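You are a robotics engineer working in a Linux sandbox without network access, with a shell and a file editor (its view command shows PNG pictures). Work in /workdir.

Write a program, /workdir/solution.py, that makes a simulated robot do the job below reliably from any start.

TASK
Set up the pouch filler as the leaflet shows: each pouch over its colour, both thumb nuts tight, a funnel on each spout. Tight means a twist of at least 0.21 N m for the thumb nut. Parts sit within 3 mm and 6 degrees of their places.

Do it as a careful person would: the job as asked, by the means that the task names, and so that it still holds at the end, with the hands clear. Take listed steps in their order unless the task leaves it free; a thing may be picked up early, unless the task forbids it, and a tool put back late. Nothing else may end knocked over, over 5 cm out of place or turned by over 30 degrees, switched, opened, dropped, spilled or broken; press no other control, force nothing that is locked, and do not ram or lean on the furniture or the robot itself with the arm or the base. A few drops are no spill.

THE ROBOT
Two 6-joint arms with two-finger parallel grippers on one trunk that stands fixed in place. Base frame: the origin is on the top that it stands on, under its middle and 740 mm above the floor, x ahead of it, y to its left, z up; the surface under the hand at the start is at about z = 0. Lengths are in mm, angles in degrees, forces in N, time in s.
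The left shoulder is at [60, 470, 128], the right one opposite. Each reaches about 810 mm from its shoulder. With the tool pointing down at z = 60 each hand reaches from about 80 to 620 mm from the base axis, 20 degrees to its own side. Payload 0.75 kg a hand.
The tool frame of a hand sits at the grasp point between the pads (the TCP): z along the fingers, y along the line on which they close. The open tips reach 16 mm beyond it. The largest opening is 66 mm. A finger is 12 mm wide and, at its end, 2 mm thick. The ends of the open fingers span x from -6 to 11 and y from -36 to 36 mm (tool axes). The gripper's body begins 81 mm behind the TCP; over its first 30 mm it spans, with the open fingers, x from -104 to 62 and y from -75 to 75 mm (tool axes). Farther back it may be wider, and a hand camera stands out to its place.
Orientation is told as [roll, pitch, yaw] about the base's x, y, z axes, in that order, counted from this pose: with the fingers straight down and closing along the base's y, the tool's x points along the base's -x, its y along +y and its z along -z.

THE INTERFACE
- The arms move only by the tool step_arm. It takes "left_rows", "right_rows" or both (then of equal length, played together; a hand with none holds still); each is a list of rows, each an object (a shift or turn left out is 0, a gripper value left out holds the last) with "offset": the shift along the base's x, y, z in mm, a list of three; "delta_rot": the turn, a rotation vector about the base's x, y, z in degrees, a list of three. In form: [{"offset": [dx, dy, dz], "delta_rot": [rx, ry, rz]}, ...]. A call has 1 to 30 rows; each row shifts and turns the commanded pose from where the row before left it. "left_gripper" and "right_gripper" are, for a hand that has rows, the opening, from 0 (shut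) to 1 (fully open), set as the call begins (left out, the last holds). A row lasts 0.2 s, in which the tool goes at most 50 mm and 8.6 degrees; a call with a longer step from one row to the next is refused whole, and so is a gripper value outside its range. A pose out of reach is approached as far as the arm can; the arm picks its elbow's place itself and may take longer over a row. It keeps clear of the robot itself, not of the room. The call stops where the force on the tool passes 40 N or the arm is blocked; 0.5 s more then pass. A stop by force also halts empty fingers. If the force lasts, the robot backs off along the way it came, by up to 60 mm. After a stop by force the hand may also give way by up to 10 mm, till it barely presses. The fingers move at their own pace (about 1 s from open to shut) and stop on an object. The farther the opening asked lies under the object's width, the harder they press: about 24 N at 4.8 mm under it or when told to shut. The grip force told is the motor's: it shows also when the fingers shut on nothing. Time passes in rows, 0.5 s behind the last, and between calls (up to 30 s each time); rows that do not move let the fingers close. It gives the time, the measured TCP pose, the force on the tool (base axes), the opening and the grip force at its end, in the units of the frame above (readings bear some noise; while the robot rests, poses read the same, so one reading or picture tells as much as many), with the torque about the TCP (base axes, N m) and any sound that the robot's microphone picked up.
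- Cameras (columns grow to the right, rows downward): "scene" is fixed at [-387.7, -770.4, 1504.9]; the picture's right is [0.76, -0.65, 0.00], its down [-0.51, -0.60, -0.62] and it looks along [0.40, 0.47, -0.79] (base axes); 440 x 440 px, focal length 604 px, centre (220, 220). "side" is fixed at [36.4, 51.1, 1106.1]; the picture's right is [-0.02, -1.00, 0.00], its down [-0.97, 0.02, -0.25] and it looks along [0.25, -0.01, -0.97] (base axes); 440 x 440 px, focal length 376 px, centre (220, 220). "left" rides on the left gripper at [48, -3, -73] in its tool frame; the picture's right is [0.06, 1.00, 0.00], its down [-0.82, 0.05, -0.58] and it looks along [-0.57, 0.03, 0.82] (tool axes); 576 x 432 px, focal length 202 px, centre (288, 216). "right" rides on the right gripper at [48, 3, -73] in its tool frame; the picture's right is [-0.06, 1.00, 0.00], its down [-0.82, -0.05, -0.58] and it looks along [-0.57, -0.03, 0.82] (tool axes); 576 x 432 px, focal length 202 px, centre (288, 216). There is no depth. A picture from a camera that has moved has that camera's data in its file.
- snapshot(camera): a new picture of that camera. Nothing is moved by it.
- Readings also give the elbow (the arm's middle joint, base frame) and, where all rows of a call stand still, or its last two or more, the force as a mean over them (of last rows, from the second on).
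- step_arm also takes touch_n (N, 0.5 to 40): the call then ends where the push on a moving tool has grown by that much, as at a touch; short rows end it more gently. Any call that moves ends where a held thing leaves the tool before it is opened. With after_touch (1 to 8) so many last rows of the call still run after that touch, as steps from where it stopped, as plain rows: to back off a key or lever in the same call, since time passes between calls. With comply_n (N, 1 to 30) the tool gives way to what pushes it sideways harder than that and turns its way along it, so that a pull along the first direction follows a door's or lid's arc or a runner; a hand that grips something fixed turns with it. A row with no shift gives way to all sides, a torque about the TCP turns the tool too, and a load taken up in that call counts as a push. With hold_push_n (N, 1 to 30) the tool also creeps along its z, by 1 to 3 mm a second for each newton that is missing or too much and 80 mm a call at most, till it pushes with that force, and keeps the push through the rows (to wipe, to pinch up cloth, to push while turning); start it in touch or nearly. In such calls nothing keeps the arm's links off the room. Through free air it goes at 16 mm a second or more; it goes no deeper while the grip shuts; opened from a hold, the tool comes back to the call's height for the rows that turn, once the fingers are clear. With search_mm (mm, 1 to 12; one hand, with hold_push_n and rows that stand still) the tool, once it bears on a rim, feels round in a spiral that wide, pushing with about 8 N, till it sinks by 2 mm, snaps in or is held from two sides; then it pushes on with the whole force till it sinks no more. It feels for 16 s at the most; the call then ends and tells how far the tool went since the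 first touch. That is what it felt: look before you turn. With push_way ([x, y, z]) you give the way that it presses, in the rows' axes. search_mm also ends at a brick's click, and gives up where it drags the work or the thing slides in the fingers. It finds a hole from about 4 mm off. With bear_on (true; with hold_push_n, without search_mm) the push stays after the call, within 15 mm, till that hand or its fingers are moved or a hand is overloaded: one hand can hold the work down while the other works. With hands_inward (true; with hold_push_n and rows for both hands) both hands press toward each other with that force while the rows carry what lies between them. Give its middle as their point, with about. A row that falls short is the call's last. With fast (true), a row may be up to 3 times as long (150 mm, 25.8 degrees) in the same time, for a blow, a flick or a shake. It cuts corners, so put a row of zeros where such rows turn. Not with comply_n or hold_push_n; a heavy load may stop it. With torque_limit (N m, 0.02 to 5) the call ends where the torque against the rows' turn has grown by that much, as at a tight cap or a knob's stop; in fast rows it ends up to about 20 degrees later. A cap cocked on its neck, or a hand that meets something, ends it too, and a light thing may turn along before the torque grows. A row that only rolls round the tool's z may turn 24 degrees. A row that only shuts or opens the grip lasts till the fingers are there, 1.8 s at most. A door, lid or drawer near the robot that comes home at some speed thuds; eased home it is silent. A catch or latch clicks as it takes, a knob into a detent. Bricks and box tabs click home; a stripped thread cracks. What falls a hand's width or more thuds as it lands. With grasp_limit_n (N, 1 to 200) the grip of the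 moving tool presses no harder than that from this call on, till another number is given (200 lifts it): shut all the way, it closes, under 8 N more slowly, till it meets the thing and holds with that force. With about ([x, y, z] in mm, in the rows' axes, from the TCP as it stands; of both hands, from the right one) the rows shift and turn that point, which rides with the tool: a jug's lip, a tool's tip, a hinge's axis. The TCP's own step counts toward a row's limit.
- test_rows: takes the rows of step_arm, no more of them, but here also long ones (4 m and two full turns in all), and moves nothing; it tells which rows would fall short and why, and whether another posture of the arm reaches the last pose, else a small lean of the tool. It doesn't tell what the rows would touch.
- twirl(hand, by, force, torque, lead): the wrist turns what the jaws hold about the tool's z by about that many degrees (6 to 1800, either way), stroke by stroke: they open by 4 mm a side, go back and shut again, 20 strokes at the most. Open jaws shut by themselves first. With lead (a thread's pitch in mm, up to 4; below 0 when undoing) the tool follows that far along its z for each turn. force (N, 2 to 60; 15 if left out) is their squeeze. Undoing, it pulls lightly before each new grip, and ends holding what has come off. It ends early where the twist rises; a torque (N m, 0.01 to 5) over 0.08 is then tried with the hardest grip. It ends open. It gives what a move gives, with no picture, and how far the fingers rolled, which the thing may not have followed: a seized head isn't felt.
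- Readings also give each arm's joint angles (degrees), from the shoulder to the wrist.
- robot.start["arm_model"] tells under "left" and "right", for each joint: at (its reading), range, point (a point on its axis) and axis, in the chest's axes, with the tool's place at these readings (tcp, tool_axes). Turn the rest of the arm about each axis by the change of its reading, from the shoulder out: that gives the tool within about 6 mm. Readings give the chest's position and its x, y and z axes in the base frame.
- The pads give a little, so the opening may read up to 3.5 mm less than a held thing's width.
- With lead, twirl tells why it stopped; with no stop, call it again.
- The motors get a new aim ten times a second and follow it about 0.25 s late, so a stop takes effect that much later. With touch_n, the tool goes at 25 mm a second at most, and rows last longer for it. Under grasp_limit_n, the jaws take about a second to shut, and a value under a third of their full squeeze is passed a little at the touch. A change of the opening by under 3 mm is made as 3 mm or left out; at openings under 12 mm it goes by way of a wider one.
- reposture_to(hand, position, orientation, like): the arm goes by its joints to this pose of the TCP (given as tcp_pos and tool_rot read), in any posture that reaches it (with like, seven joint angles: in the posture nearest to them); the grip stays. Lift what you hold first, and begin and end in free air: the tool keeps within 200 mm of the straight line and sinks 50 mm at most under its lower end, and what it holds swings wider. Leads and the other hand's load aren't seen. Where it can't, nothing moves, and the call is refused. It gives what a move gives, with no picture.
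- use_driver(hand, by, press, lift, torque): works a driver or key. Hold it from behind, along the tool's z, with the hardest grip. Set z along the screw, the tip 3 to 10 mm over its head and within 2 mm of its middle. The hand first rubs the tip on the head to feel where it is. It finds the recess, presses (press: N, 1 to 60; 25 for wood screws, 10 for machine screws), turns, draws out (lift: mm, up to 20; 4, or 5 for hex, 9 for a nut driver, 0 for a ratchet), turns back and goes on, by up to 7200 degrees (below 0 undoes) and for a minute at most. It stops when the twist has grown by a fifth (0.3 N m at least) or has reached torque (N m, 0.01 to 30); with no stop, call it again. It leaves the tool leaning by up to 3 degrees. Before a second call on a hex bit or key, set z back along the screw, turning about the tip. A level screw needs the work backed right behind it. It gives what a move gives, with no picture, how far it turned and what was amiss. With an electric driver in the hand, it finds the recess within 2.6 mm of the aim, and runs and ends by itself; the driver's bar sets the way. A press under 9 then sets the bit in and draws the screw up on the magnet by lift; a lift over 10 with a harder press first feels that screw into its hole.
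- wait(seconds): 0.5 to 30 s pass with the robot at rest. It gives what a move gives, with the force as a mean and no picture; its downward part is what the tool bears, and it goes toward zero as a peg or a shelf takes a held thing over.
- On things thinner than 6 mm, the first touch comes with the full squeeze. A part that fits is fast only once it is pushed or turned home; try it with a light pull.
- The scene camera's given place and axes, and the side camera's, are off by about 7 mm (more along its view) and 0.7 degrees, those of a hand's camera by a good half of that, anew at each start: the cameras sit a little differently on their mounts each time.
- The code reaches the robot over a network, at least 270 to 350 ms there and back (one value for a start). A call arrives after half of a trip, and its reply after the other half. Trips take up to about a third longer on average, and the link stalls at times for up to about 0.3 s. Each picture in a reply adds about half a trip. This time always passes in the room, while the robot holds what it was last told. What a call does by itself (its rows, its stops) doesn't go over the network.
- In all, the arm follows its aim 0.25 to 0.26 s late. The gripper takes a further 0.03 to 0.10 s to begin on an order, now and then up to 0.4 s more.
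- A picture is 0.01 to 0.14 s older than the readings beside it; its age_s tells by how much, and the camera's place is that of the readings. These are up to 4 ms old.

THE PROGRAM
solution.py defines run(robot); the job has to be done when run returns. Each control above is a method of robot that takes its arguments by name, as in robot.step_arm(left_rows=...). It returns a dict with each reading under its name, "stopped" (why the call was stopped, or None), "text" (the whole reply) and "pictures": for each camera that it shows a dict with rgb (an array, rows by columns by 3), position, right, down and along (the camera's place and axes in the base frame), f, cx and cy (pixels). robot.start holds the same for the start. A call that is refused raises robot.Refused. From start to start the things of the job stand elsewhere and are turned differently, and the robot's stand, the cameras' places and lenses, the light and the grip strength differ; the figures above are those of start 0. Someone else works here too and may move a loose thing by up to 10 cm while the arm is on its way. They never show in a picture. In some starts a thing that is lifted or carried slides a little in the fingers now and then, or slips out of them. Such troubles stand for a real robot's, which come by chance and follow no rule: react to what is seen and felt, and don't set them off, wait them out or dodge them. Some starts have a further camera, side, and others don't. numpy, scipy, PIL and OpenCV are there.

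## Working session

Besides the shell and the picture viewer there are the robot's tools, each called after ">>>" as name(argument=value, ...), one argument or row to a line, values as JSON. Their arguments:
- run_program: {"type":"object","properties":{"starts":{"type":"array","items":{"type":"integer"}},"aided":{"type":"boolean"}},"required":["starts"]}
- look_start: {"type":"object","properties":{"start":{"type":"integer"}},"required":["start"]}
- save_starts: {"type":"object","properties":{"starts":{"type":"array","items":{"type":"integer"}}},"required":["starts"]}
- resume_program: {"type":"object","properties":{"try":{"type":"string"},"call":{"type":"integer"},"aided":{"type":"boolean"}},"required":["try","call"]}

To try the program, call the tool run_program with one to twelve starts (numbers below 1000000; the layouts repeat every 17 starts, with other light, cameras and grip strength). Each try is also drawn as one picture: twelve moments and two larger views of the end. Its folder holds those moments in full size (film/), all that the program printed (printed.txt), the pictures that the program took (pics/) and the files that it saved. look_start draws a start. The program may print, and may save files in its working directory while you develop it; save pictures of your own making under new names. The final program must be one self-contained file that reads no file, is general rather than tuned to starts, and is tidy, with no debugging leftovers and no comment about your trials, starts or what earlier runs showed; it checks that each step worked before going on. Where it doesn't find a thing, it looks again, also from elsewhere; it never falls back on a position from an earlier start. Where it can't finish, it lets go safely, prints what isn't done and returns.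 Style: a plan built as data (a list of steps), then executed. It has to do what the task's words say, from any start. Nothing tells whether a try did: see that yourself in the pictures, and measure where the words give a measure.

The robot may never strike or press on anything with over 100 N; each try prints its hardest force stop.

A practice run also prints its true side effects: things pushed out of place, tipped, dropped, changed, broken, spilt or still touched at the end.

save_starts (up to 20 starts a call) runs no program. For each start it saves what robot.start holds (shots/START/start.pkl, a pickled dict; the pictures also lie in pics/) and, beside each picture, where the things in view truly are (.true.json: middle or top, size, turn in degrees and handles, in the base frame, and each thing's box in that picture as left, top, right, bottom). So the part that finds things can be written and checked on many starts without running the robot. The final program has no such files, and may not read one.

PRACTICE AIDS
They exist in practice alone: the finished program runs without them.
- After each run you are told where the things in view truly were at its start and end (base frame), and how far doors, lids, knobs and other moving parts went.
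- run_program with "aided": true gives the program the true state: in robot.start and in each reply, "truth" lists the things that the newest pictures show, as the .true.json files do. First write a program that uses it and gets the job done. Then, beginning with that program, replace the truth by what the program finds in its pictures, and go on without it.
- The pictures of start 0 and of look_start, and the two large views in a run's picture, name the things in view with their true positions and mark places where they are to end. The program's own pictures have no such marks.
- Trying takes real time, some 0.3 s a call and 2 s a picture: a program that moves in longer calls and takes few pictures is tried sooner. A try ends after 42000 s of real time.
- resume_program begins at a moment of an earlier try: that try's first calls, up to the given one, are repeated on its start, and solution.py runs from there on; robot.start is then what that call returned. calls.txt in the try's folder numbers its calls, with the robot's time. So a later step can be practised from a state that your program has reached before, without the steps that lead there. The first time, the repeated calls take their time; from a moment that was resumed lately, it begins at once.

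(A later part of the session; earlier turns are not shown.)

View /workdir/v/right.png

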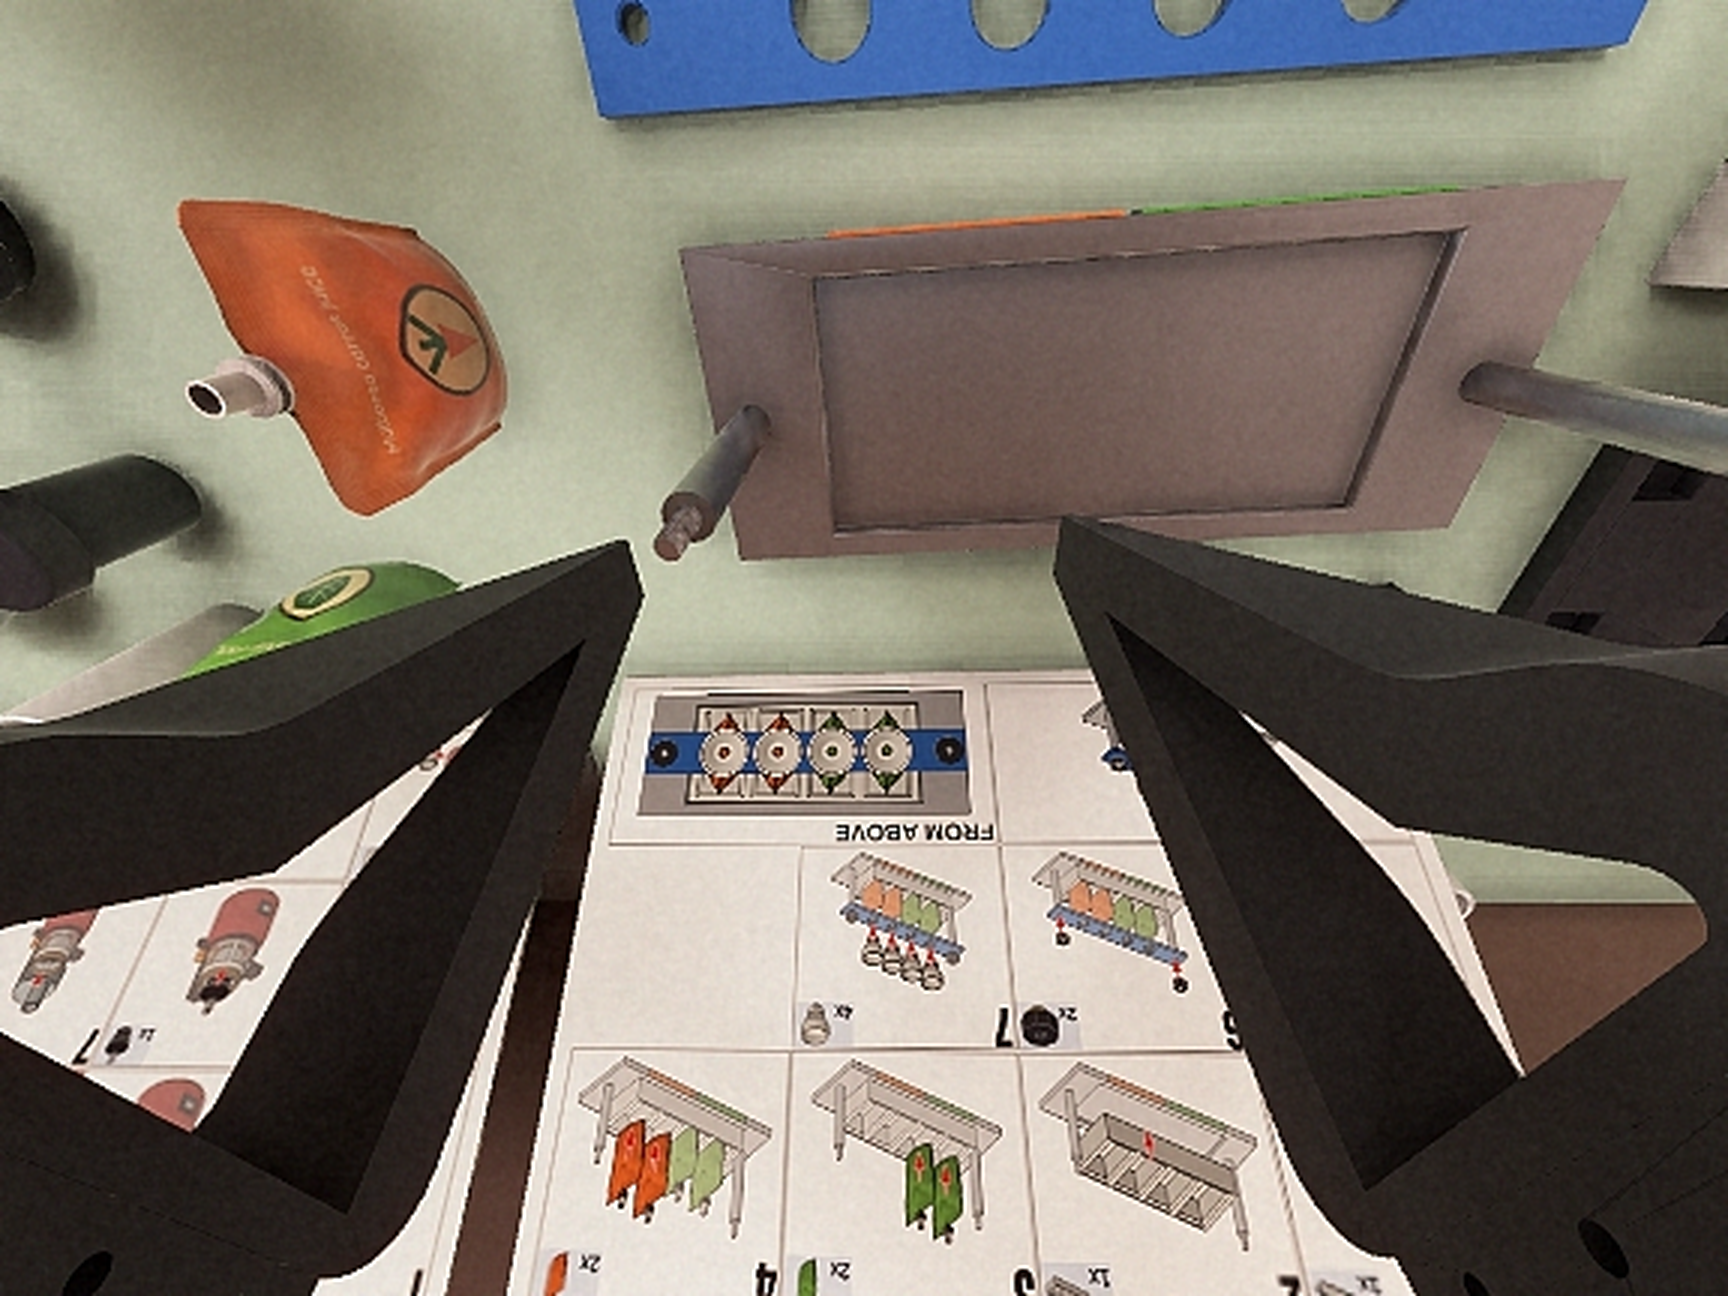

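View /workdir/v/left.png

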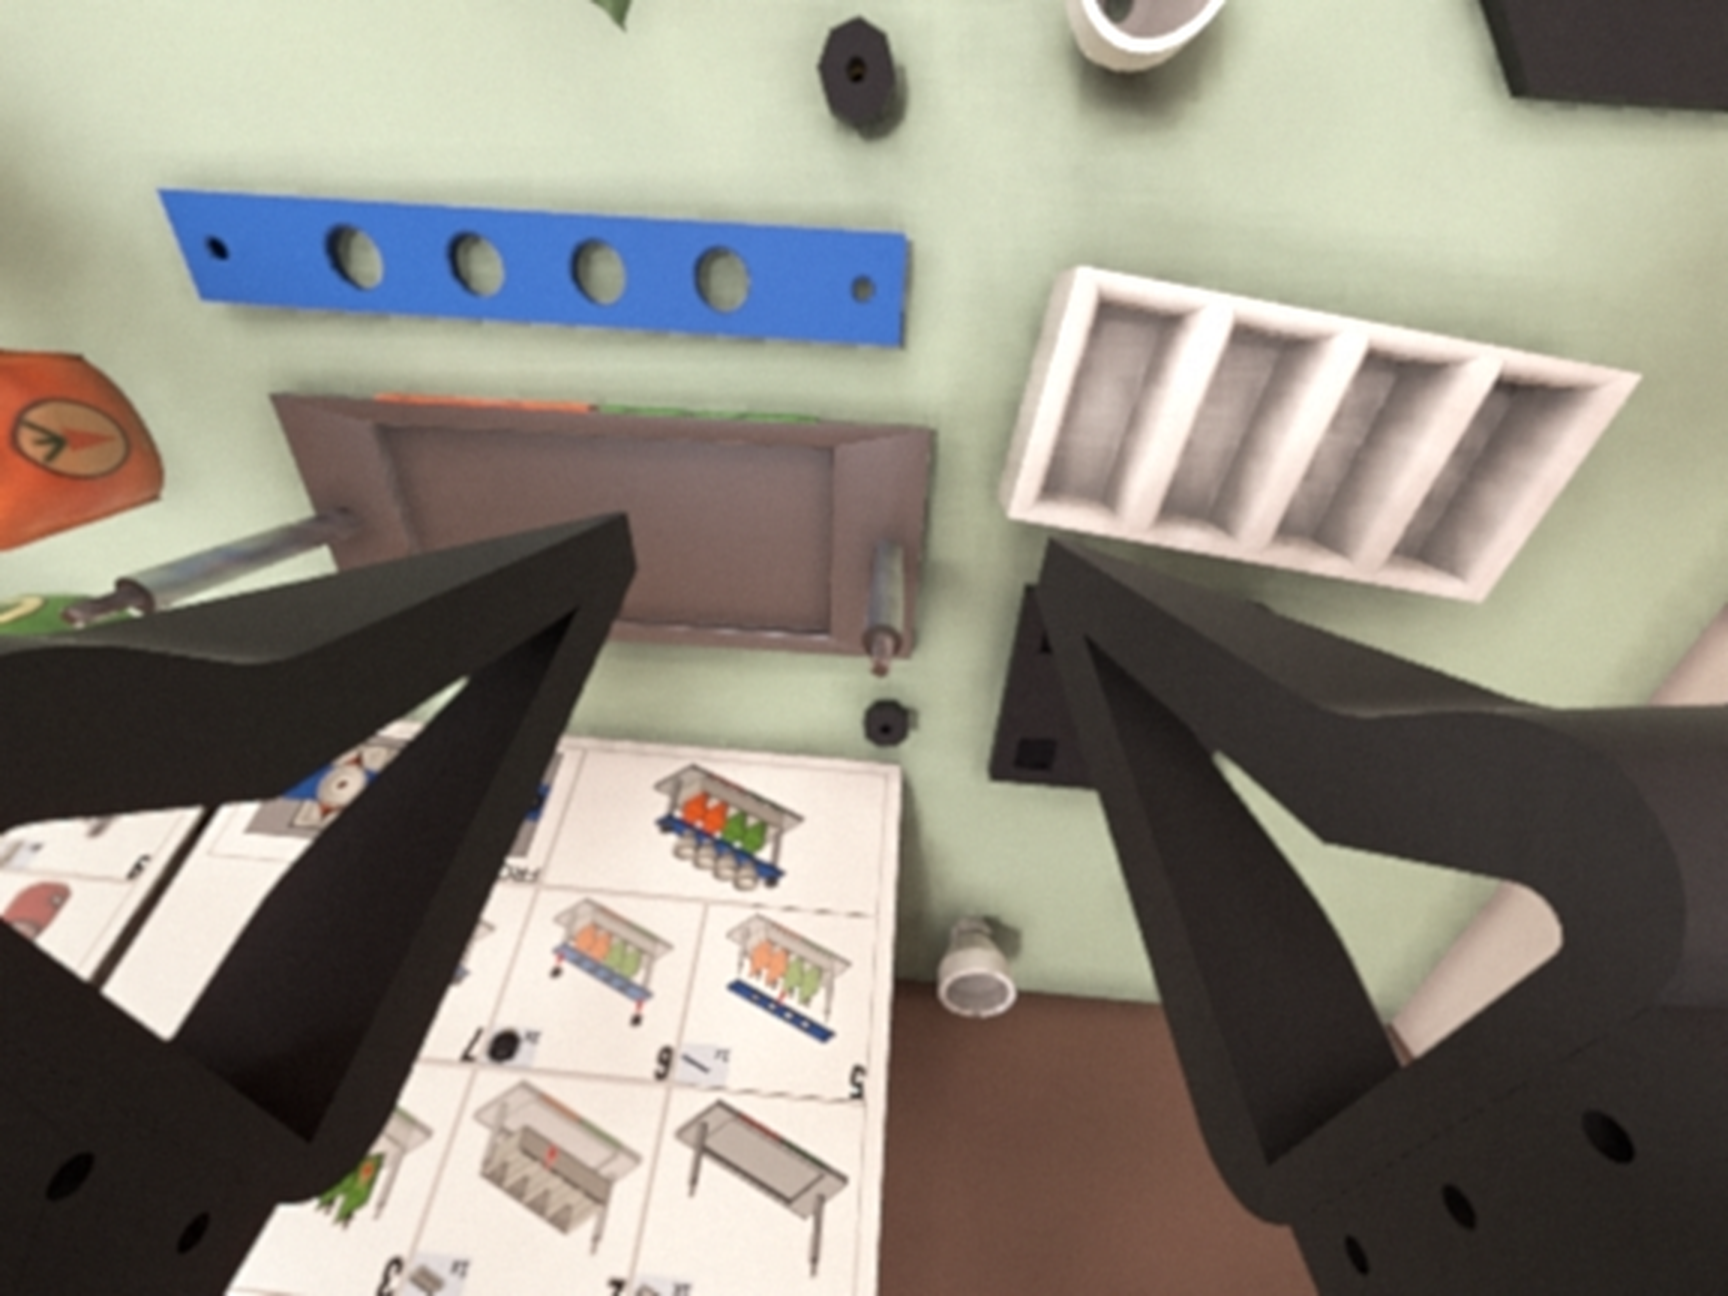

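```bash
cd /workdir; cat > tools_list.py <<'E'
import json,glob,pickle,sys
for s in range(17):
    d=pickle.load(open(f'shots/{s}/start.pkl','rb'))
    print('== start',s,list(d['pictures']), d['left_tcp_pos'],d['right_tcp_pos'],d['left_tool_rot'],d['right_tool_rot'],d['chest position'], 'sh',d['arm_model']['left']['point'][1],d['arm_model']['right']['point'][1])
    for c,p in d['pictures'].items(): print('   cam',c,p['position'],p['f'],p['rgb'].shape)
    T={}
    for f in glob.glob(f'shots/{s}/pics/*.true.json'):
        for t in json.load(open(f))['things']:
            T[(t['name'],tuple(t['centre']))]=t
    for k in sorted(T):
        t=T[k]; print('     ',t['name'],t['centre'],t['size'],t['yaw'],t['tilt'],{a:b for a,b in t.items() if a not in('name','centre','size','yaw','tilt','box','foot_top_z')} or '')
E
python3 tools_list.py
```

```text
== start 0 ['scene', 'right', 'left', 'side'] [299.7, 187.0, 246.9] [349.6, -47.8, 215.9] [0.6, 0.5, -0.2] [-0.7, 0.6, 0.2] [-0.2, 0.2, 128.1] sh [60.0, 470.0, 0.0] [60.0, -470.0, 0.0]
   cam scene [-387.7 -770.4 1504.9] 604.4 (440, 440, 3)
   cam right [302.7 -42.9 290.4] 202.4 (432, 576, 3)
   cam left [251.7 183.6 319.8] 202.4 (432, 576, 3)
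   cam side [  36.4   51.1 1106.1] 375.5 (440, 440, 3)
      blue bridge [245.0, 27.0, 5.0] [336.0, 44.0, 10.0] -89.0 0 
      empty carrot pouch [150.0, -306.0, 60.0] [89.0, 36.0, 119.0] 144.0 0 
      empty carrot pouch [335.0, -225.0, 60.0] [89.0, 36.0, 119.0] -176.0 0 
      empty kale pouch [123.0, 65.0, 60.0] [89.0, 36.0, 119.0] 15.0 0 
      empty kale pouch [454.0, -312.0, 60.0] [89.0, 36.0, 119.0] -89.0 0 
      filling stand [368.0, 49.0, 71.0] [335.0, 131.0, 141.0] -89.0 0 
      funnel holder [448.0, 345.0, 7.0] [135.0, 135.0, 14.0] -90.0 0 
      leaflet [611.0, 10.0, 133.0] [420.0, 193.0, 265.0] -90.0 0 
      pouch rack [294.0, 376.0, 20.0] [236.0, 103.0, 40.0] -96.0 0 
      pusher [398.0, -405.0, 39.0] [50.0, 50.0, 78.0] -90.0 0 
      small funnel [146.0, 266.0, 28.0] [52.0, 52.0, 56.0] -176.0 0 
      small funnel [459.0, 458.0, 28.0] [52.0, 52.0, 56.0] 87.0 0 
      small funnel [618.0, 440.0, 28.0] [52.0, 52.0, 56.0] -162.0 0 
      small funnel [671.0, 289.0, 28.0] [52.0, 52.0, 56.0] -48.0 0 
      thumb nut [171.0, 170.0, 10.0] [31.0, 31.0, 19.0] -46.0 0 
      thumb nut [477.0, 207.0, 10.0] [31.0, 31.0, 19.0] 76.0 0 
== start 1 ['scene', 'right', 'left', 'side'] [329.6, 124.4, 217.3] [325.7, -135.5, 217.0] [0.6, 0.6, -0.4] [-0.8, 0.6, 0.2] [0.2, -0.1, 128.1] sh [60.0, 470.0, 0.0] [60.0, -470.0, 0.0]
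   cam scene [-216.7 -748.8 1038.5] 604.4 (440, 440, 3)
   cam right [ 279.4 -130.6  291.6] 202.4 (432, 576, 3)
   cam left [280.8 121.9 289.5] 202.4 (432, 576, 3)
   cam side [ 503.7  107.8 1095.3] 400.9 (440, 440, 3)
      auger [288.0, -460.0, 49.0] [73.0, 73.0, 98.0] -90.0 0 
      blue bridge [206.0, -5.0, 5.0] [336.0, 44.0, 10.0] -79.0 0 
      empty carrot pouch [365.0, -354.0, 60.0] [89.0, 36.0, 119.0] 109.0 0 
      empty carrot pouch [469.0, -184.0, 60.0] [89.0, 36.0, 119.0] 93.0 0 
      empty kale pouch [259.0, -309.0, 60.0] [89.0, 36.0, 119.0] -158.0 0 
      empty kale pouch [470.0, -381.0, 60.0] [89.0, 36.0, 119.0] 15.0 0 
      filling stand [357.0, -5.0, 71.0] [335.0, 131.0, 141.0] -90.0 0 
      funnel holder [438.0, 248.0, 7.0] [135.0, 135.0, 14.0] -93.0 0 
      leaflet [634.0, -31.0, 133.0] [420.0, 193.0, 265.0] -88.0 0 
      pouch rack [297.0, 315.0, 20.0] [236.0, 103.0, 40.0] -92.0 0 
      small funnel [167.0, 258.0, 28.0] [52.0, 52.0, 56.0] -150.0 0 
      small funnel [445.0, 446.0, 28.0] [52.0, 52.0, 56.0] 30.0 0 
      small funnel [482.0, 288.0, 33.0] [52.0, 52.0, 56.0] -93.0 0 
      small funnel [607.0, 242.0, 28.0] [52.0, 52.0, 56.0] 135.0 0 
      thumb nut [467.0, -68.0, 10.0] [31.0, 31.0, 19.0] 38.0 0 
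      thumb nut [482.0, 69.0, 10.0] [31.0, 31.0, 19.0] -58.0 0 
== start 2 ['scene', 'right', 'left', 'side'] [306.9, 174.9, 262.3] [319.3, -148.8, 217.3] [0.5, 0.5, -0.2] [-0.6, 0.6, 0.3] [-0.1, -0.1, 127.8] sh [60.0, 470.0, 0.0] [60.0, -470.0, 0.0]
   cam scene [ 525.4 -601.3  769. ] 432.2 (440, 440, 3)
   cam right [ 273.  -146.4  291.6] 202.4 (432, 576, 3)
   cam left [260.8 171.8 335.3] 202.4 (432, 576, 3)
   cam side [-152.9  -47.8 1033.5] 408.6 (440, 440, 3)
      auger [288.0, -460.0, 49.0] [73.0, 73.0, 98.0] -90.0 0 
      blue bridge [256.0, -24.0, 5.0] [336.0, 44.0, 10.0] -92.0 0 
      empty carrot pouch [411.0, -323.0, 60.0] [89.0, 36.0, 119.0] 55.0 0 
      empty carrot pouch [453.0, -232.0, 60.0] [89.0, 36.0, 119.0] -175.0 0 
      empty kale pouch [122.0, -85.0, 60.0] [89.0, 36.0, 119.0] 122.0 0 
      empty kale pouch [235.0, -330.0, 60.0] [89.0, 36.0, 119.0] -133.0 0 
      filling stand [369.0, -7.0, 71.0] [335.0, 131.0, 141.0] -88.0 0 
      funnel holder [461.0, 292.0, 7.0] [135.0, 135.0, 14.0] -94.0 0 
      pouch rack [283.0, 312.0, 20.0] [236.0, 103.0, 40.0] -84.0 0 
      pusher [398.0, -455.0, 39.0] [50.0, 50.0, 78.0] -90.0 0 
      small funnel [168.0, 194.0, 28.0] [52.0, 52.0, 56.0] -93.0 0 
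      small funnel [377.0, 198.0, 21.0] [52.0, 52.0, 56.0] 155.0 72 
      small funnel [420.0, 425.0, 28.0] [52.0, 52.0, 56.0] -38.0 0 
      small funnel [493.0, 155.0, 28.0] [52.0, 52.0, 56.0] 53.0 0 
      thumb nut [108.0, 16.0, 10.0] [31.0, 31.0, 19.0] -15.0 0 
      thumb nut [486.0, -20.0, 10.0] [31.0, 31.0, 19.0] 127.0 0 
== start 3 ['scene', 'right', 'left', 'side'] [335.6, 106.9, 216.4] [306.9, -174.6, 258.7] [0.8, 0.6, -0.3] [-0.7, 0.4, 0.3] [-0.1, 0.1, 128.0] sh [60.0, 470.0, 0.0] [60.0, -470.0, 0.0]
   cam scene [ 328.2 -737.4  619.8] 522.4 (440, 440, 3)
   cam right [ 258.7 -170.6  333.1] 202.4 (432, 576, 3)
   cam left [287.9 102.3 289.5] 202.4 (432, 576, 3)
   cam side [ 121.9  134.1 1088.2] 315.9 (440, 440, 3)
      auger [288.0, -460.0, 49.0] [73.0, 73.0, 98.0] -90.0 0 
      blue bridge [242.0, -5.0, 5.0] [336.0, 44.0, 10.0] -90.0 0 
      empty carrot pouch [297.0, -310.0, 60.0] [89.0, 36.0, 119.0] -97.0 0 
      empty carrot pouch [464.0, -94.0, 60.0] [89.0, 36.0, 119.0] -93.0 0 
      empty kale pouch [149.0, -266.0, 60.0] [89.0, 36.0, 119.0] -13.0 0 
      empty kale pouch [452.0, -287.0, 60.0] [89.0, 36.0, 119.0] 97.0 0 
      filling stand [353.0, -15.0, 71.0] [335.0, 131.0, 141.0] -90.0 0 
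      funnel holder [431.0, 260.0, 7.0] [135.0, 135.0, 14.0] -92.0 0 
      leaflet [650.0, -2.0, 133.0] [420.0, 193.0, 265.0] -90.0 0 
      pouch rack [232.0, 346.0, 20.0] [236.0, 103.0, 40.0] 60.0 0 
      small funnel [380.0, 435.0, 28.0] [52.0, 52.0, 56.0] 95.0 0 
      small funnel [388.0, 220.0, 33.0] [52.0, 52.0, 56.0] -92.0 0 
      small funnel [474.0, 123.0, 28.0] [52.0, 52.0, 56.0] -65.0 0 
      small funnel [524.0, 395.0, 28.0] [52.0, 52.0, 56.0] -95.0 0 
      thumb nut [141.0, -85.0, 10.0] [31.0, 31.0, 19.0] 157.0 0 
      thumb nut [499.0, 50.0, 10.0] [31.0, 31.0, 19.0] 49.0 0 
== start 4 ['scene', 'right', 'left', 'side'] [349.7, 48.4, 215.4] [273.0, -224.6, 316.6] [0.9, 0.6, -0.2] [-0.5, 0.6, 0.2] [-0.1, 0.0, 128.0] sh [60.0, 470.0, 0.0] [60.0, -470.0, 0.0]
   cam scene [ 528.8 -798.5 1156.7] 604.4 (440, 440, 3)
   cam right [ 226.8 -220.8  391. ] 202.4 (432, 576, 3)
   cam left [302.3  45.6 288.4] 202.4 (432, 576, 3)
   cam side [   5.8   44.9 1078.6] 393.5 (440, 440, 3)
      auger [288.0, -460.0, 49.0] [73.0, 73.0, 98.0] -90.0 0 
      blue bridge [240.0, -5.0, 5.0] [336.0, 44.0, 10.0] -90.0 0 
      empty carrot pouch [126.0, -40.0, 60.0] [89.0, 36.0, 119.0] -150.0 0 
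      empty carrot pouch [485.0, -140.0, 60.0] [89.0, 36.0, 119.0] 5.0 0 
      empty kale pouch [187.0, -330.0, 60.0] [89.0, 36.0, 119.0] -78.0 0 
      empty kale pouch [346.0, -321.0, 60.0] [89.0, 36.0, 119.0] -21.0 0 
      filling stand [357.0, -5.0, 71.0] [335.0, 131.0, 141.0] -90.0 0 
      funnel holder [454.0, 321.0, 7.0] [135.0, 135.0, 14.0] -90.0 0 
      leaflet [642.0, -5.0, 133.0] [420.0, 193.0, 265.0] -90.0 0 
      pouch rack [133.0, 301.0, 20.0] [236.0, 103.0, 40.0] -159.0 0 
      small funnel [329.0, 235.0, 28.0] [52.0, 52.0, 56.0] -176.0 0 
      small funnel [412.0, 278.0, 33.0] [52.0, 52.0, 56.0] -90.0 0 
      small funnel [482.0, 198.0, 28.0] [52.0, 52.0, 56.0] 79.0 0 
      small funnel [592.0, 274.0, 28.0] [52.0, 52.0, 56.0] 163.0 0 
      thumb nut [439.0, -218.0, 10.0] [31.0, 31.0, 19.0] 60.0 0 
      thumb nut [443.0, -305.0, 10.0] [31.0, 31.0, 19.0] 118.0 0 
== start 5 ['scene', 'right', 'left', 'side'] [328.2, 128.2, 217.0] [292.9, -197.4, 308.1] [0.7, 0.5, -0.3] [-0.4, 0.6, 0.3] [0.2, 0.1, 128.2] sh [60.0, 470.0, 0.0] [60.0, -470.0, 0.0]
   cam scene [ 577.9 -815.  1096.9] 604.4 (440, 440, 3)
   cam right [ 246.7 -195.5  382.9] 202.4 (432, 576, 3)
   cam left [282.2 125.  289.9] 202.4 (432, 576, 3)
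   cam side [ -83.   342.2 1356.1] 578.0 (440, 440, 3)
      auger [288.0, -460.0, 49.0] [73.0, 73.0, 98.0] -90.0 0 
      blue bridge [218.0, -38.0, 5.0] [336.0, 44.0, 10.0] -92.0 0 
      empty carrot pouch [488.0, -173.0, 60.0] [89.0, 36.0, 119.0] -67.0 0 
      empty carrot pouch [499.0, -314.0, 60.0] [89.0, 36.0, 119.0] 85.0 0 
      empty kale pouch [271.0, -354.0, 60.0] [89.0, 36.0, 119.0] -42.0 0 
      empty kale pouch [398.0, -283.0, 60.0] [89.0, 36.0, 119.0] -127.0 0 
      filling stand [351.0, 10.0, 71.0] [335.0, 131.0, 141.0] -91.0 0 
      funnel holder [445.0, 302.0, 7.0] [135.0, 135.0, 14.0] -88.0 0 
      leaflet [652.0, -9.0, 133.0] [420.0, 193.0, 265.0] -90.0 0 
      pouch rack [282.0, 389.0, 20.0] [236.0, 103.0, 40.0] -89.0 0 
      small funnel [82.0, 117.0, 28.0] [52.0, 52.0, 56.0] -114.0 0 
      small funnel [466.0, 388.0, 28.0] [52.0, 52.0, 56.0] 84.0 0 
      small funnel [615.0, 355.0, 28.0] [52.0, 52.0, 56.0] 132.0 0 
      small funnel [622.0, 256.0, 28.0] [52.0, 52.0, 56.0] -19.0 0 
      thumb nut [480.0, -15.0, 10.0] [31.0, 31.0, 19.0] -117.0 0 
      thumb nut [506.0, 136.0, 10.0] [31.0, 31.0, 19.0] -144.0 0 
== start 6 ['scene', 'right', 'left', 'side'] [330.1, 123.6, 216.7] [309.9, -167.0, 243.7] [0.7, 0.5, -0.3] [-0.5, 0.6, 0.3] [-0.0, 0.0, 128.0] sh [60.0, 470.0, 0.0] [60.0, -470.0, 0.0]
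   cam scene [  506.4 -1160.1  1363.5] 604.4 (440, 440, 3)
   cam right [ 262.3 -164.5  318.3] 202.4 (432, 576, 3)
   cam left [283.7 118.9 289.5] 202.4 (432, 576, 3)
   cam side [  75.1  275.  1093.3] 346.2 (440, 440, 3)
      auger [288.0, -460.0, 49.0] [73.0, 73.0, 98.0] -90.0 0 
      blue bridge [235.0, 46.0, 5.0] [336.0, 44.0, 10.0] -92.0 0 
      empty carrot pouch [313.0, -229.0, 60.0] [89.0, 36.0, 119.0] -140.0 0 
      empty carrot pouch [422.0, -251.0, 60.0] [89.0, 36.0, 119.0] 89.0 0 
      empty kale pouch [188.0, -231.0, 60.0] [89.0, 36.0, 119.0] 58.0 0 
      empty kale pouch [460.0, -364.0, 60.0] [89.0, 36.0, 119.0] 61.0 0 
      filling stand [359.0, 12.0, 71.0] [335.0, 131.0, 141.0] -93.0 0 
      funnel holder [448.0, 295.0, 7.0] [135.0, 135.0, 14.0] -90.0 0 
      pouch rack [309.0, 373.0, 20.0] [236.0, 103.0, 40.0] -90.0 0 
      pusher [398.0, -455.0, 39.0] [50.0, 50.0, 78.0] -90.0 0 
      small funnel [80.0, 214.0, 28.0] [52.0, 52.0, 56.0] 125.0 0 
      small funnel [418.0, 489.0, 28.0] [52.0, 52.0, 56.0] -136.0 0 
      small funnel [531.0, 444.0, 28.0] [52.0, 52.0, 56.0] -174.0 0 
      small funnel [602.0, 255.0, 28.0] [52.0, 52.0, 56.0] -41.0 0 
      thumb nut [468.0, 169.0, 10.0] [31.0, 31.0, 19.0] -174.0 0 
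      thumb nut [471.0, -158.0, 10.0] [31.0, 31.0, 19.0] -177.0 0 
== start 7 ['scene', 'right', 'left', 'side'] [348.4, 53.7, 215.6] [383.7, -313.6, 261.6] [0.8, 0.6, -0.3] [-0.3, 0.6, 0.2] [0.2, 0.0, 128.1] sh [60.0, 470.0, 0.0] [60.0, -470.0, 0.0]
   cam scene [567.5 485.8 945.2] 376.0 (440, 440, 3)
   cam right [ 335.8 -310.4  335.7] 202.4 (432, 576, 3)
   cam left [301.1  49.4 288.9] 202.4 (432, 576, 3)
   cam side [  85.5  -27.9 1108.8] 394.0 (440, 440, 3)
      auger [288.0, -460.0, 49.0] [73.0, 73.0, 98.0] -90.0 0 
      beaker [488.0, -465.0, 50.0] [57.0, 56.0, 100.0] -90.0 0 
      blue bridge [200.0, 23.0, 5.0] [336.0, 44.0, 10.0] -109.0 0 
      empty carrot pouch [139.0, -246.0, 60.0] [89.0, 36.0, 119.0] 97.0 0 
      empty carrot pouch [334.0, -382.0, 60.0] [89.0, 36.0, 119.0] 173.0 0 
      empty kale pouch [311.0, -312.0, 60.0] [89.0, 36.0, 119.0] -8.0 0 
      empty kale pouch [465.0, -243.0, 60.0] [89.0, 36.0, 119.0] -59.0 0 
      filling stand [357.0, -5.0, 71.0] [335.0, 131.0, 141.0] -90.0 0 
      pouch rack [300.0, 328.0, 20.0] [236.0, 103.0, 40.0] -95.0 0 
      pusher [398.0, -455.0, 39.0] [50.0, 50.0, 78.0] -90.0 0 
      small funnel [107.0, 244.0, 28.0] [52.0, 52.0, 56.0] 56.0 0 
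      small funnel [454.0, 437.0, 28.0] [52.0, 52.0, 56.0] -85.0 0 
      small funnel [472.0, 161.0, 28.0] [52.0, 52.0, 56.0] 12.0 0 
      small funnel [582.0, 378.0, 28.0] [52.0, 52.0, 56.0] -72.0 0 
      thumb nut [432.0, -337.0, 10.0] [31.0, 31.0, 19.0] -40.0 0 
      thumb nut [474.0, 73.0, 10.0] [31.0, 31.0, 19.0] 165.0 0 
== start 8 ['scene', 'right', 'left', 'side'] [328.7, 128.3, 269.2] [325.3, -135.9, 217.0] [0.8, 0.6, -0.2] [-0.7, 0.6, 0.3] [-0.1, -0.1, 127.9] sh [60.0, 470.0, 0.0] [60.0, -470.0, 0.0]
   cam scene [-270.4 -645.  1119.9] 604.4 (440, 440, 3)
   cam right [ 278.5 -131.4  291.3] 202.4 (432, 576, 3)
   cam left [280.7 124.5 342.3] 202.4 (432, 576, 3)
   cam side [ 182.5 -378.5 1414.6] 573.5 (440, 440, 3)
      blue bridge [190.0, -5.0, 5.0] [336.0, 44.0, 10.0] -90.0 0 
      empty carrot pouch [275.0, -349.0, 60.0] [89.0, 36.0, 119.0] 12.0 0 
      empty carrot pouch [424.0, -197.0, 60.0] [89.0, 36.0, 119.0] 124.0 0 
      empty kale pouch [305.0, -257.0, 60.0] [89.0, 36.0, 119.0] -172.0 0 
      empty kale pouch [382.0, -363.0, 60.0] [89.0, 36.0, 119.0] 92.0 0 
      filling stand [302.0, 16.0, 71.0] [335.0, 131.0, 141.0] -89.0 0 
      funnel holder [398.0, 295.0, 7.0] [135.0, 135.0, 14.0] -90.0 0 
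      leaflet [585.0, -15.0, 133.0] [420.0, 193.0, 265.0] -88.0 0 
      pouch rack [236.0, 445.0, 20.0] [236.0, 103.0, 40.0] -85.0 0 
      pusher [348.0, -455.0, 39.0] [50.0, 50.0, 78.0] -90.0 0 
      small funnel [310.0, 262.0, 28.0] [52.0, 52.0, 56.0] -89.0 0 
      small funnel [392.0, 497.0, 28.0] [52.0, 52.0, 56.0] -42.0 0 
      small funnel [544.0, 255.0, 28.0] [52.0, 52.0, 56.0] 94.0 0 
      small funnel [545.0, 340.0, 28.0] [52.0, 52.0, 56.0] -95.0 0 
      thumb nut [119.0, -71.0, 10.0] [31.0, 31.0, 19.0] 145.0 0 
      thumb nut [421.0, 151.0, 10.0] [31.0, 31.0, 19.0] 46.0 0 
== start 9 ['scene', 'right', 'left', 'side'] [360.0, 210.7, 217.3] [335.6, -106.4, 216.4] [0.7, 0.6, -0.2] [-0.7, 0.5, 0.3] [-0.1, 0.0, 127.9] sh [60.0, 470.0, 0.0] [60.0, -470.0, 0.0]
   cam scene [ 417.2 -572.5 1235.7] 547.9 (440, 440, 3)
   cam right [ 288.1 -103.3  290.7] 202.4 (432, 576, 3)
   cam left [313.8 206.6 290.5] 202.4 (432, 576, 3)
   cam side [  96.7  414.1 1063.6] 319.9 (440, 440, 3)
      auger [288.0, -360.0, 49.0] [73.0, 73.0, 98.0] -90.0 0 
      blue bridge [205.0, 44.0, 5.0] [336.0, 44.0, 10.0] -101.0 0 
      empty carrot pouch [335.0, -237.0, 60.0] [89.0, 36.0, 119.0] -121.0 0 
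      empty carrot pouch [454.0, -146.0, 60.0] [89.0, 36.0, 119.0] 30.0 0 
      empty kale pouch [210.0, -212.0, 60.0] [89.0, 36.0, 119.0] 10.0 0 
      empty kale pouch [469.0, -230.0, 60.0] [89.0, 36.0, 119.0] -170.0 0 
      filling stand [357.0, 128.0, 71.0] [335.0, 131.0, 141.0] -88.0 0 
      funnel holder [448.0, 395.0, 7.0] [135.0, 135.0, 14.0] -90.0 0 
      pouch rack [291.0, 465.0, 20.0] [236.0, 103.0, 40.0] -88.0 0 
      pusher [398.0, -355.0, 39.0] [50.0, 50.0, 78.0] -90.0 0 
      small funnel [108.0, 281.0, 28.0] [52.0, 52.0, 56.0] -17.0 0 
      small funnel [410.0, 561.0, 28.0] [52.0, 52.0, 56.0] -16.0 0 
      small funnel [555.0, 520.0, 28.0] [52.0, 52.0, 56.0] 27.0 0 
      small funnel [576.0, 389.0, 28.0] [52.0, 52.0, 56.0] -97.0 0 
      thumb nut [479.0, -7.0, 10.0] [31.0, 31.0, 19.0] 152.0 0 
      thumb nut [566.0, -140.0, 10.0] [31.0, 31.0, 19.0] -80.0 0 
== start 10 ['scene', 'right', 'left', 'side'] [334.7, 111.6, 254.4] [396.2, -469.6, 249.7] [0.8, 0.5, -0.3] [-0.2, 0.9, 0.0] [-0.2, 0.2, 128.1] sh [60.0, 470.0, 0.0] [60.0, -470.0, 0.0]
   cam scene [  56.7 -650.4  846.7] 406.3 (440, 440, 3)
   cam right [ 350.4 -466.3  324.3] 202.4 (432, 576, 3)
   cam left [287.5 109.6 327.2] 202.4 (432, 576, 3)
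   cam side [ -46.1 -404.6 1385.8] 571.2 (440, 440, 3)
      beaker [488.0, -465.0, 50.0] [57.0, 56.0, 100.0] -90.0 0 
      blue bridge [240.0, -5.0, 5.0] [336.0, 44.0, 10.0] -90.0 0 
      empty carrot pouch [213.0, -360.0, 60.0] [89.0, 36.0, 119.0] -122.0 0 
      empty carrot pouch [264.0, -248.0, 60.0] [89.0, 36.0, 119.0] -134.0 0 
      empty kale pouch [136.0, 5.0, 60.0] [89.0, 36.0, 119.0] 172.0 0 
      empty kale pouch [404.0, -359.0, 60.0] [89.0, 36.0, 119.0] -29.0 0 
      filling stand [345.0, 6.0, 71.0] [335.0, 131.0, 141.0] -90.0 0 
      pouch rack [192.0, 301.0, 20.0] [236.0, 103.0, 40.0] -6.0 0 
      pusher [398.0, -455.0, 39.0] [50.0, 50.0, 78.0] -90.0 0 
      small funnel [100.0, 78.0, 28.0] [52.0, 52.0, 56.0] 14.0 0 
      small funnel [333.0, 454.0, 28.0] [52.0, 52.0, 56.0] -44.0 0 
      small funnel [381.0, 262.0, 33.0] [52.0, 52.0, 56.0] -90.0 0 
      small funnel [558.0, 347.0, 28.0] [52.0, 52.0, 56.0] -160.0 0 
      strainer [423.0, -575.0, 43.0] [95.0, 95.0, 85.0] -90.0 0 
      thumb nut [463.0, -164.0, 10.0] [31.0, 31.0, 19.0] -43.0 0 
      thumb nut [465.0, -74.0, 10.0] [31.0, 31.0, 19.0] -97.0 0 
== start 11 ['scene', 'right', 'left', 'side'] [319.8, 148.2, 217.2] [305.4, -177.3, 256.6] [0.7, 0.6, -0.3] [-0.7, 0.5, -0.1] [-0.0, -0.1, 127.8] sh [60.0, 470.0, 0.0] [60.0, -470.0, 0.0]
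   cam scene [ -425.5 -1008.6  1253.5] 604.4 (440, 440, 3)
   cam right [ 259.  -173.1  330.9] 202.4 (432, 576, 3)
   cam left [272.7 145.5 290.3] 202.4 (432, 576, 3)
   cam side [-129.4  388.6 1343.2] 548.3 (440, 440, 3)
      auger [288.0, -460.0, 49.0] [73.0, 73.0, 98.0] -90.0 0 
      blue bridge [240.0, -12.0, 5.0] [336.0, 44.0, 10.0] -91.0 0 
      empty carrot pouch [114.0, -345.0, 60.0] [89.0, 36.0, 119.0] -179.0 0 
      empty carrot pouch [444.0, -294.0, 60.0] [89.0, 36.0, 119.0] -156.0 0 
      empty kale pouch [128.0, -131.0, 60.0] [89.0, 36.0, 119.0] 117.0 0 
      empty kale pouch [334.0, -260.0, 60.0] [89.0, 36.0, 119.0] 8.0 0 
      filling stand [378.0, -10.0, 71.0] [335.0, 131.0, 141.0] -86.0 0 
      funnel holder [448.0, 295.0, 7.0] [135.0, 135.0, 14.0] -90.0 0 
      pouch rack [203.0, 280.0, 20.0] [236.0, 103.0, 40.0] -13.0 0 
      pusher [398.0, -455.0, 39.0] [50.0, 50.0, 78.0] -90.0 0 
      small funnel [326.0, 458.0, 28.0] [52.0, 52.0, 56.0] 52.0 0 
      small funnel [406.0, 253.0, 33.0] [52.0, 52.0, 56.0] -90.0 0 
      small funnel [417.0, 430.0, 28.0] [52.0, 52.0, 56.0] -121.0 0 
      small funnel [630.0, 289.0, 28.0] [52.0, 52.0, 56.0] 50.0 0 
      thumb nut [137.0, 74.0, 10.0] [31.0, 31.0, 19.0] -57.0 0 
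      thumb nut [495.0, 143.0, 10.0] [31.0, 31.0, 19.0] -144.0 0 
== start 12 ['scene', 'right', 'left', 'side'] [342.8, 83.9, 216.6] [351.6, -225.1, 217.6] [0.7, 0.5, -0.2] [-0.7, 0.6, 0.3] [-0.1, -0.1, 128.0] sh [60.0, 470.0, 0.0] [60.0, -470.0, 0.0]
   cam scene [-20.8 454.9 945.2] 339.6 (440, 440, 3)
   cam right [ 303.8 -221.5  291.7] 202.4 (432, 576, 3)
   cam left [295.5  79.3 289.7] 202.4 (432, 576, 3)
   cam side [ 444.5  177.2 1473.3] 482.3 (440, 440, 3)
      auger [288.0, -460.0, 49.0] [73.0, 73.0, 98.0] -90.0 0 
      blue bridge [192.0, -18.0, 5.0] [336.0, 44.0, 10.0] -85.0 0 
      empty carrot pouch [257.0, -261.0, 60.0] [89.0, 36.0, 119.0] 12.0 0 
      empty carrot pouch [453.0, -237.0, 60.0] [89.0, 36.0, 119.0] -140.0 0 
      empty kale pouch [262.0, -359.0, 60.0] [89.0, 36.0, 119.0] 47.0 0 
      empty kale pouch [403.0, -330.0, 60.0] [89.0, 36.0, 119.0] 7.0 0 
      filling stand [357.0, -5.0, 71.0] [335.0, 131.0, 141.0] -90.0 0 
      funnel holder [440.0, 285.0, 7.0] [135.0, 135.0, 14.0] -92.0 0 
      pouch rack [184.0, 280.0, 20.0] [236.0, 103.0, 40.0] -10.0 0 
      pusher [398.0, -455.0, 39.0] [50.0, 50.0, 78.0] -90.0 0 
      small funnel [397.0, 244.0, 33.0] [52.0, 52.0, 56.0] -92.0 0 
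      small funnel [481.0, 396.0, 28.0] [52.0, 52.0, 56.0] 35.0 0 
      small funnel [562.0, 289.0, 28.0] [52.0, 52.0, 56.0] -24.0 0 
      small funnel [647.0, 284.0, 28.0] [52.0, 52.0, 56.0] 158.0 0 
      thumb nut [480.0, 145.0, 10.0] [31.0, 31.0, 19.0] -162.0 0 
      thumb nut [481.0, 6.0, 10.0] [31.0, 31.0, 19.0] 54.0 0 
== start 13 ['scene', 'right', 'left', 'side'] [327.6, 129.7, 216.5] [327.3, -130.0, 216.7] [0.8, 0.5, -0.3] [-0.7, 0.6, 0.3] [-0.0, 0.2, 128.1] sh [60.0, 470.0, 0.0] [60.0, -470.0, 0.0]
   cam scene [ 612.2 -464.5  858. ] 440.7 (440, 440, 3)
   cam right [ 280.4 -125.4  291.2] 202.4 (432, 576, 3)
   cam left [279.5 126.5 289.4] 202.4 (432, 576, 3)
   cam side [ 108.4   46.5 1055.9] 423.6 (440, 440, 3)
      blue bridge [227.0, 26.0, 5.0] [336.0, 44.0, 10.0] -94.0 0 
      empty carrot pouch [167.0, -246.0, 60.0] [89.0, 36.0, 119.0] 40.0 0 
      empty carrot pouch [364.0, -228.0, 60.0] [89.0, 36.0, 119.0] 2.0 0 
      empty kale pouch [439.0, -308.0, 60.0] [89.0, 36.0, 119.0] -7.0 0 
      empty kale pouch [476.0, -137.0, 60.0] [89.0, 36.0, 119.0] 124.0 0 
      filling stand [351.0, -16.0, 71.0] [335.0, 131.0, 141.0] -92.0 0 
      funnel holder [457.0, 330.0, 7.0] [135.0, 135.0, 14.0] -84.0 0 
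      leaflet [635.0, -19.0, 133.0] [420.0, 193.0, 265.0] -89.0 0 
      pouch rack [193.0, 275.0, 20.0] [236.0, 103.0, 40.0] 175.0 0 
      pusher [398.0, -455.0, 39.0] [50.0, 50.0, 78.0] -90.0 0 
      small funnel [305.0, 393.0, 28.0] [52.0, 52.0, 56.0] 19.0 0 
      small funnel [411.0, 367.0, 33.0] [52.0, 52.0, 56.0] -84.0 0 
      small funnel [564.0, 441.0, 20.0] [52.0, 52.0, 56.0] 132.0 72 
      small funnel [597.0, 265.0, 28.0] [52.0, 52.0, 56.0] -77.0 0 
      thumb nut [482.0, 82.0, 10.0] [31.0, 31.0, 19.0] 74.0 0 
      thumb nut [502.0, 16.0, 10.0] [31.0, 31.0, 19.0] -90.0 0 
== start 14 ['scene', 'right', 'left', 'side'] [345.2, 68.3, 215.6] [340.2, -241.7, 218.0] [0.8, 0.7, -0.3] [-0.5, 0.5, 0.3] [0.0, -0.0, 128.0] sh [60.0, 470.0, 0.0] [60.0, -470.0, 0.0]
   cam scene [   2.8 -429.9  873.8] 404.7 (440, 440, 3)
   cam right [ 293.8 -238.8  292.2] 202.4 (432, 576, 3)
   cam left [298.6  65.5 289. ] 202.4 (432, 576, 3)
   cam side [ -38.5   35.7 1400.2] 582.1 (440, 440, 3)
      auger [288.0, -460.0, 49.0] [73.0, 73.0, 98.0] -90.0 0 
      beaker [488.0, -465.0, 50.0] [57.0, 56.0, 100.0] -90.0 0 
      blue bridge [240.0, -5.0, 5.0] [336.0, 44.0, 10.0] -90.0 0 
      empty carrot pouch [110.0, -123.0, 60.0] [89.0, 36.0, 119.0] 120.0 0 
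      empty carrot pouch [176.0, -257.0, 60.0] [89.0, 36.0, 119.0] 31.0 0 
      empty kale pouch [326.0, -242.0, 60.0] [89.0, 36.0, 119.0] -62.0 0 
      empty kale pouch [481.0, -207.0, 60.0] [89.0, 36.0, 119.0] -59.0 0 
      filling stand [347.0, 10.0, 71.0] [335.0, 131.0, 141.0] -90.0 0 
      pouch rack [159.0, 313.0, 20.0] [236.0, 103.0, 40.0] 24.0 0 
      pusher [398.0, -455.0, 39.0] [50.0, 50.0, 78.0] -90.0 0 
      small funnel [439.0, 456.0, 28.0] [52.0, 52.0, 56.0] -17.0 0 
      small funnel [491.0, -51.0, 28.0] [52.0, 52.0, 56.0] -56.0 0 
      small funnel [494.0, 117.0, 28.0] [52.0, 52.0, 56.0] 143.0 0 
      small funnel [576.0, 293.0, 28.0] [52.0, 52.0, 56.0] 114.0 0 
      thumb nut [402.0, -204.0, 10.0] [31.0, 31.0, 19.0] -169.0 0 
      thumb nut [470.0, 43.0, 10.0] [31.0, 31.0, 19.0] -81.0 0 
== start 15 ['scene', 'right', 'left', 'side'] [320.5, 146.9, 217.3] [334.7, -111.0, 249.9] [0.7, 0.5, -0.3] [-0.7, 0.6, 0.3] [0.0, -0.0, 128.1] sh [60.0, 470.0, 0.0] [60.0, -470.0, 0.0]
   cam scene [ -251.5 -1256.1  1176.3] 604.4 (440, 440, 3)
   cam right [ 286.8 -107.8  324.4] 202.4 (432, 576, 3)
   cam left [273.6 142.3 290.1] 202.4 (432, 576, 3)
   cam side [   1.8   92.2 1096.9] 412.1 (440, 440, 3)
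      blue bridge [241.0, 20.0, 5.0] [336.0, 44.0, 10.0] -90.0 0 
      empty carrot pouch [219.0, -314.0, 60.0] [89.0, 36.0, 119.0] -98.0 0 
      empty carrot pouch [319.0, -267.0, 60.0] [89.0, 36.0, 119.0] -162.0 0 
      empty kale pouch [108.0, -47.0, 60.0] [89.0, 36.0, 119.0] -18.0 0 
      empty kale pouch [467.0, -352.0, 60.0] [89.0, 36.0, 119.0] -130.0 0 
      filling stand [364.0, -11.0, 71.0] [335.0, 131.0, 141.0] -88.0 0 
      funnel holder [448.0, 295.0, 7.0] [135.0, 135.0, 14.0] -90.0 0 
      leaflet [645.0, -11.0, 133.0] [420.0, 193.0, 265.0] -90.0 0 
      pouch rack [285.0, 334.0, 20.0] [236.0, 103.0, 40.0] -88.0 0 
      pusher [398.0, -455.0, 39.0] [50.0, 50.0, 78.0] -90.0 0 
      small funnel [158.0, 269.0, 28.0] [52.0, 52.0, 56.0] 18.0 0 
      small funnel [393.0, 418.0, 28.0] [52.0, 52.0, 56.0] -99.0 0 
      small funnel [395.0, 188.0, 24.0] [52.0, 52.0, 56.0] 33.0 56 
      small funnel [597.0, 280.0, 28.0] [52.0, 52.0, 56.0] 128.0 0 
      thumb nut [483.0, -84.0, 10.0] [31.0, 31.0, 19.0] -51.0 0 
      thumb nut [490.0, -193.0, 10.0] [31.0, 31.0, 19.0] 71.0 0 
== start 16 ['scene', 'right', 'left', 'side'] [332.2, 117.0, 216.6] [316.5, -156.0, 267.6] [0.8, 0.7, -0.2] [-0.7, 0.5, 0.2] [0.3, 0.1, 128.0] sh [60.0, 470.0, 0.0] [60.0, -470.0, 0.0]
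   cam scene [-356.2 -773.9 1029.1] 559.7 (440, 440, 3)
   cam right [ 268.5 -152.6  341.5] 202.4 (432, 576, 3)
   cam left [285.3 112.3 289.6] 202.4 (432, 576, 3)
   cam side [ -69.1 -208.  1452.4] 493.5 (440, 440, 3)
      auger [288.0, -460.0, 49.0] [73.0, 73.0, 98.0] -90.0 0 
      blue bridge [219.0, 4.0, 5.0] [336.0, 44.0, 10.0] -84.0 0 
      empty carrot pouch [232.0, -287.0, 60.0] [89.0, 36.0, 119.0] 31.0 0 
      empty carrot pouch [393.0, -279.0, 60.0] [89.0, 36.0, 119.0] -84.0 0 
      empty kale pouch [63.0, -149.0, 60.0] [89.0, 36.0, 119.0] -17.0 0 
      empty kale pouch [487.0, -304.0, 60.0] [89.0, 36.0, 119.0] -117.0 0 
      filling stand [348.0, 9.0, 71.0] [335.0, 131.0, 141.0] -88.0 0 
      funnel holder [448.0, 295.0, 7.0] [135.0, 135.0, 14.0] -90.0 0 
      leaflet [638.0, 24.0, 133.0] [420.0, 193.0, 265.0] -88.0 0 
      pouch rack [105.0, 263.0, 20.0] [236.0, 103.0, 40.0] -11.0 0 
      small funnel [282.0, 407.0, 28.0] [52.0, 52.0, 56.0] 91.0 0 
      small funnel [406.0, 253.0, 33.0] [52.0, 52.0, 56.0] -90.0 0 
      small funnel [473.0, 482.0, 28.0] [52.0, 52.0, 56.0] -130.0 0 
      small funnel [574.0, 335.0, 28.0] [52.0, 52.0, 56.0] 40.0 0 
      thumb nut [348.0, 216.0, 10.0] [31.0, 31.0, 19.0] 3.0 0 
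      thumb nut [488.0, -57.0, 10.0] [31.0, 31.0, 19.0] 101.0 0 
```

```bash
cd /workdir; python3 -c "
from PIL import Image
import os
for name in ['scene','side']:
  for part,rng in enumerate([range(0,9),range(9,17)]):
    W=Image.new('RGB',(3*600,3*600))
    for i,s in enumerate(rng):
        f=f'shots/{s}/pics/000_{name}.png'
        if os.path.exists(f): W.paste(Image.open(f).resize((600,600),Image.LANCZOS),((i%3)*600,(i//3)*600))
    W.save(f'v/all_{name}{part}.png')
"
```

```text
(no output)
```

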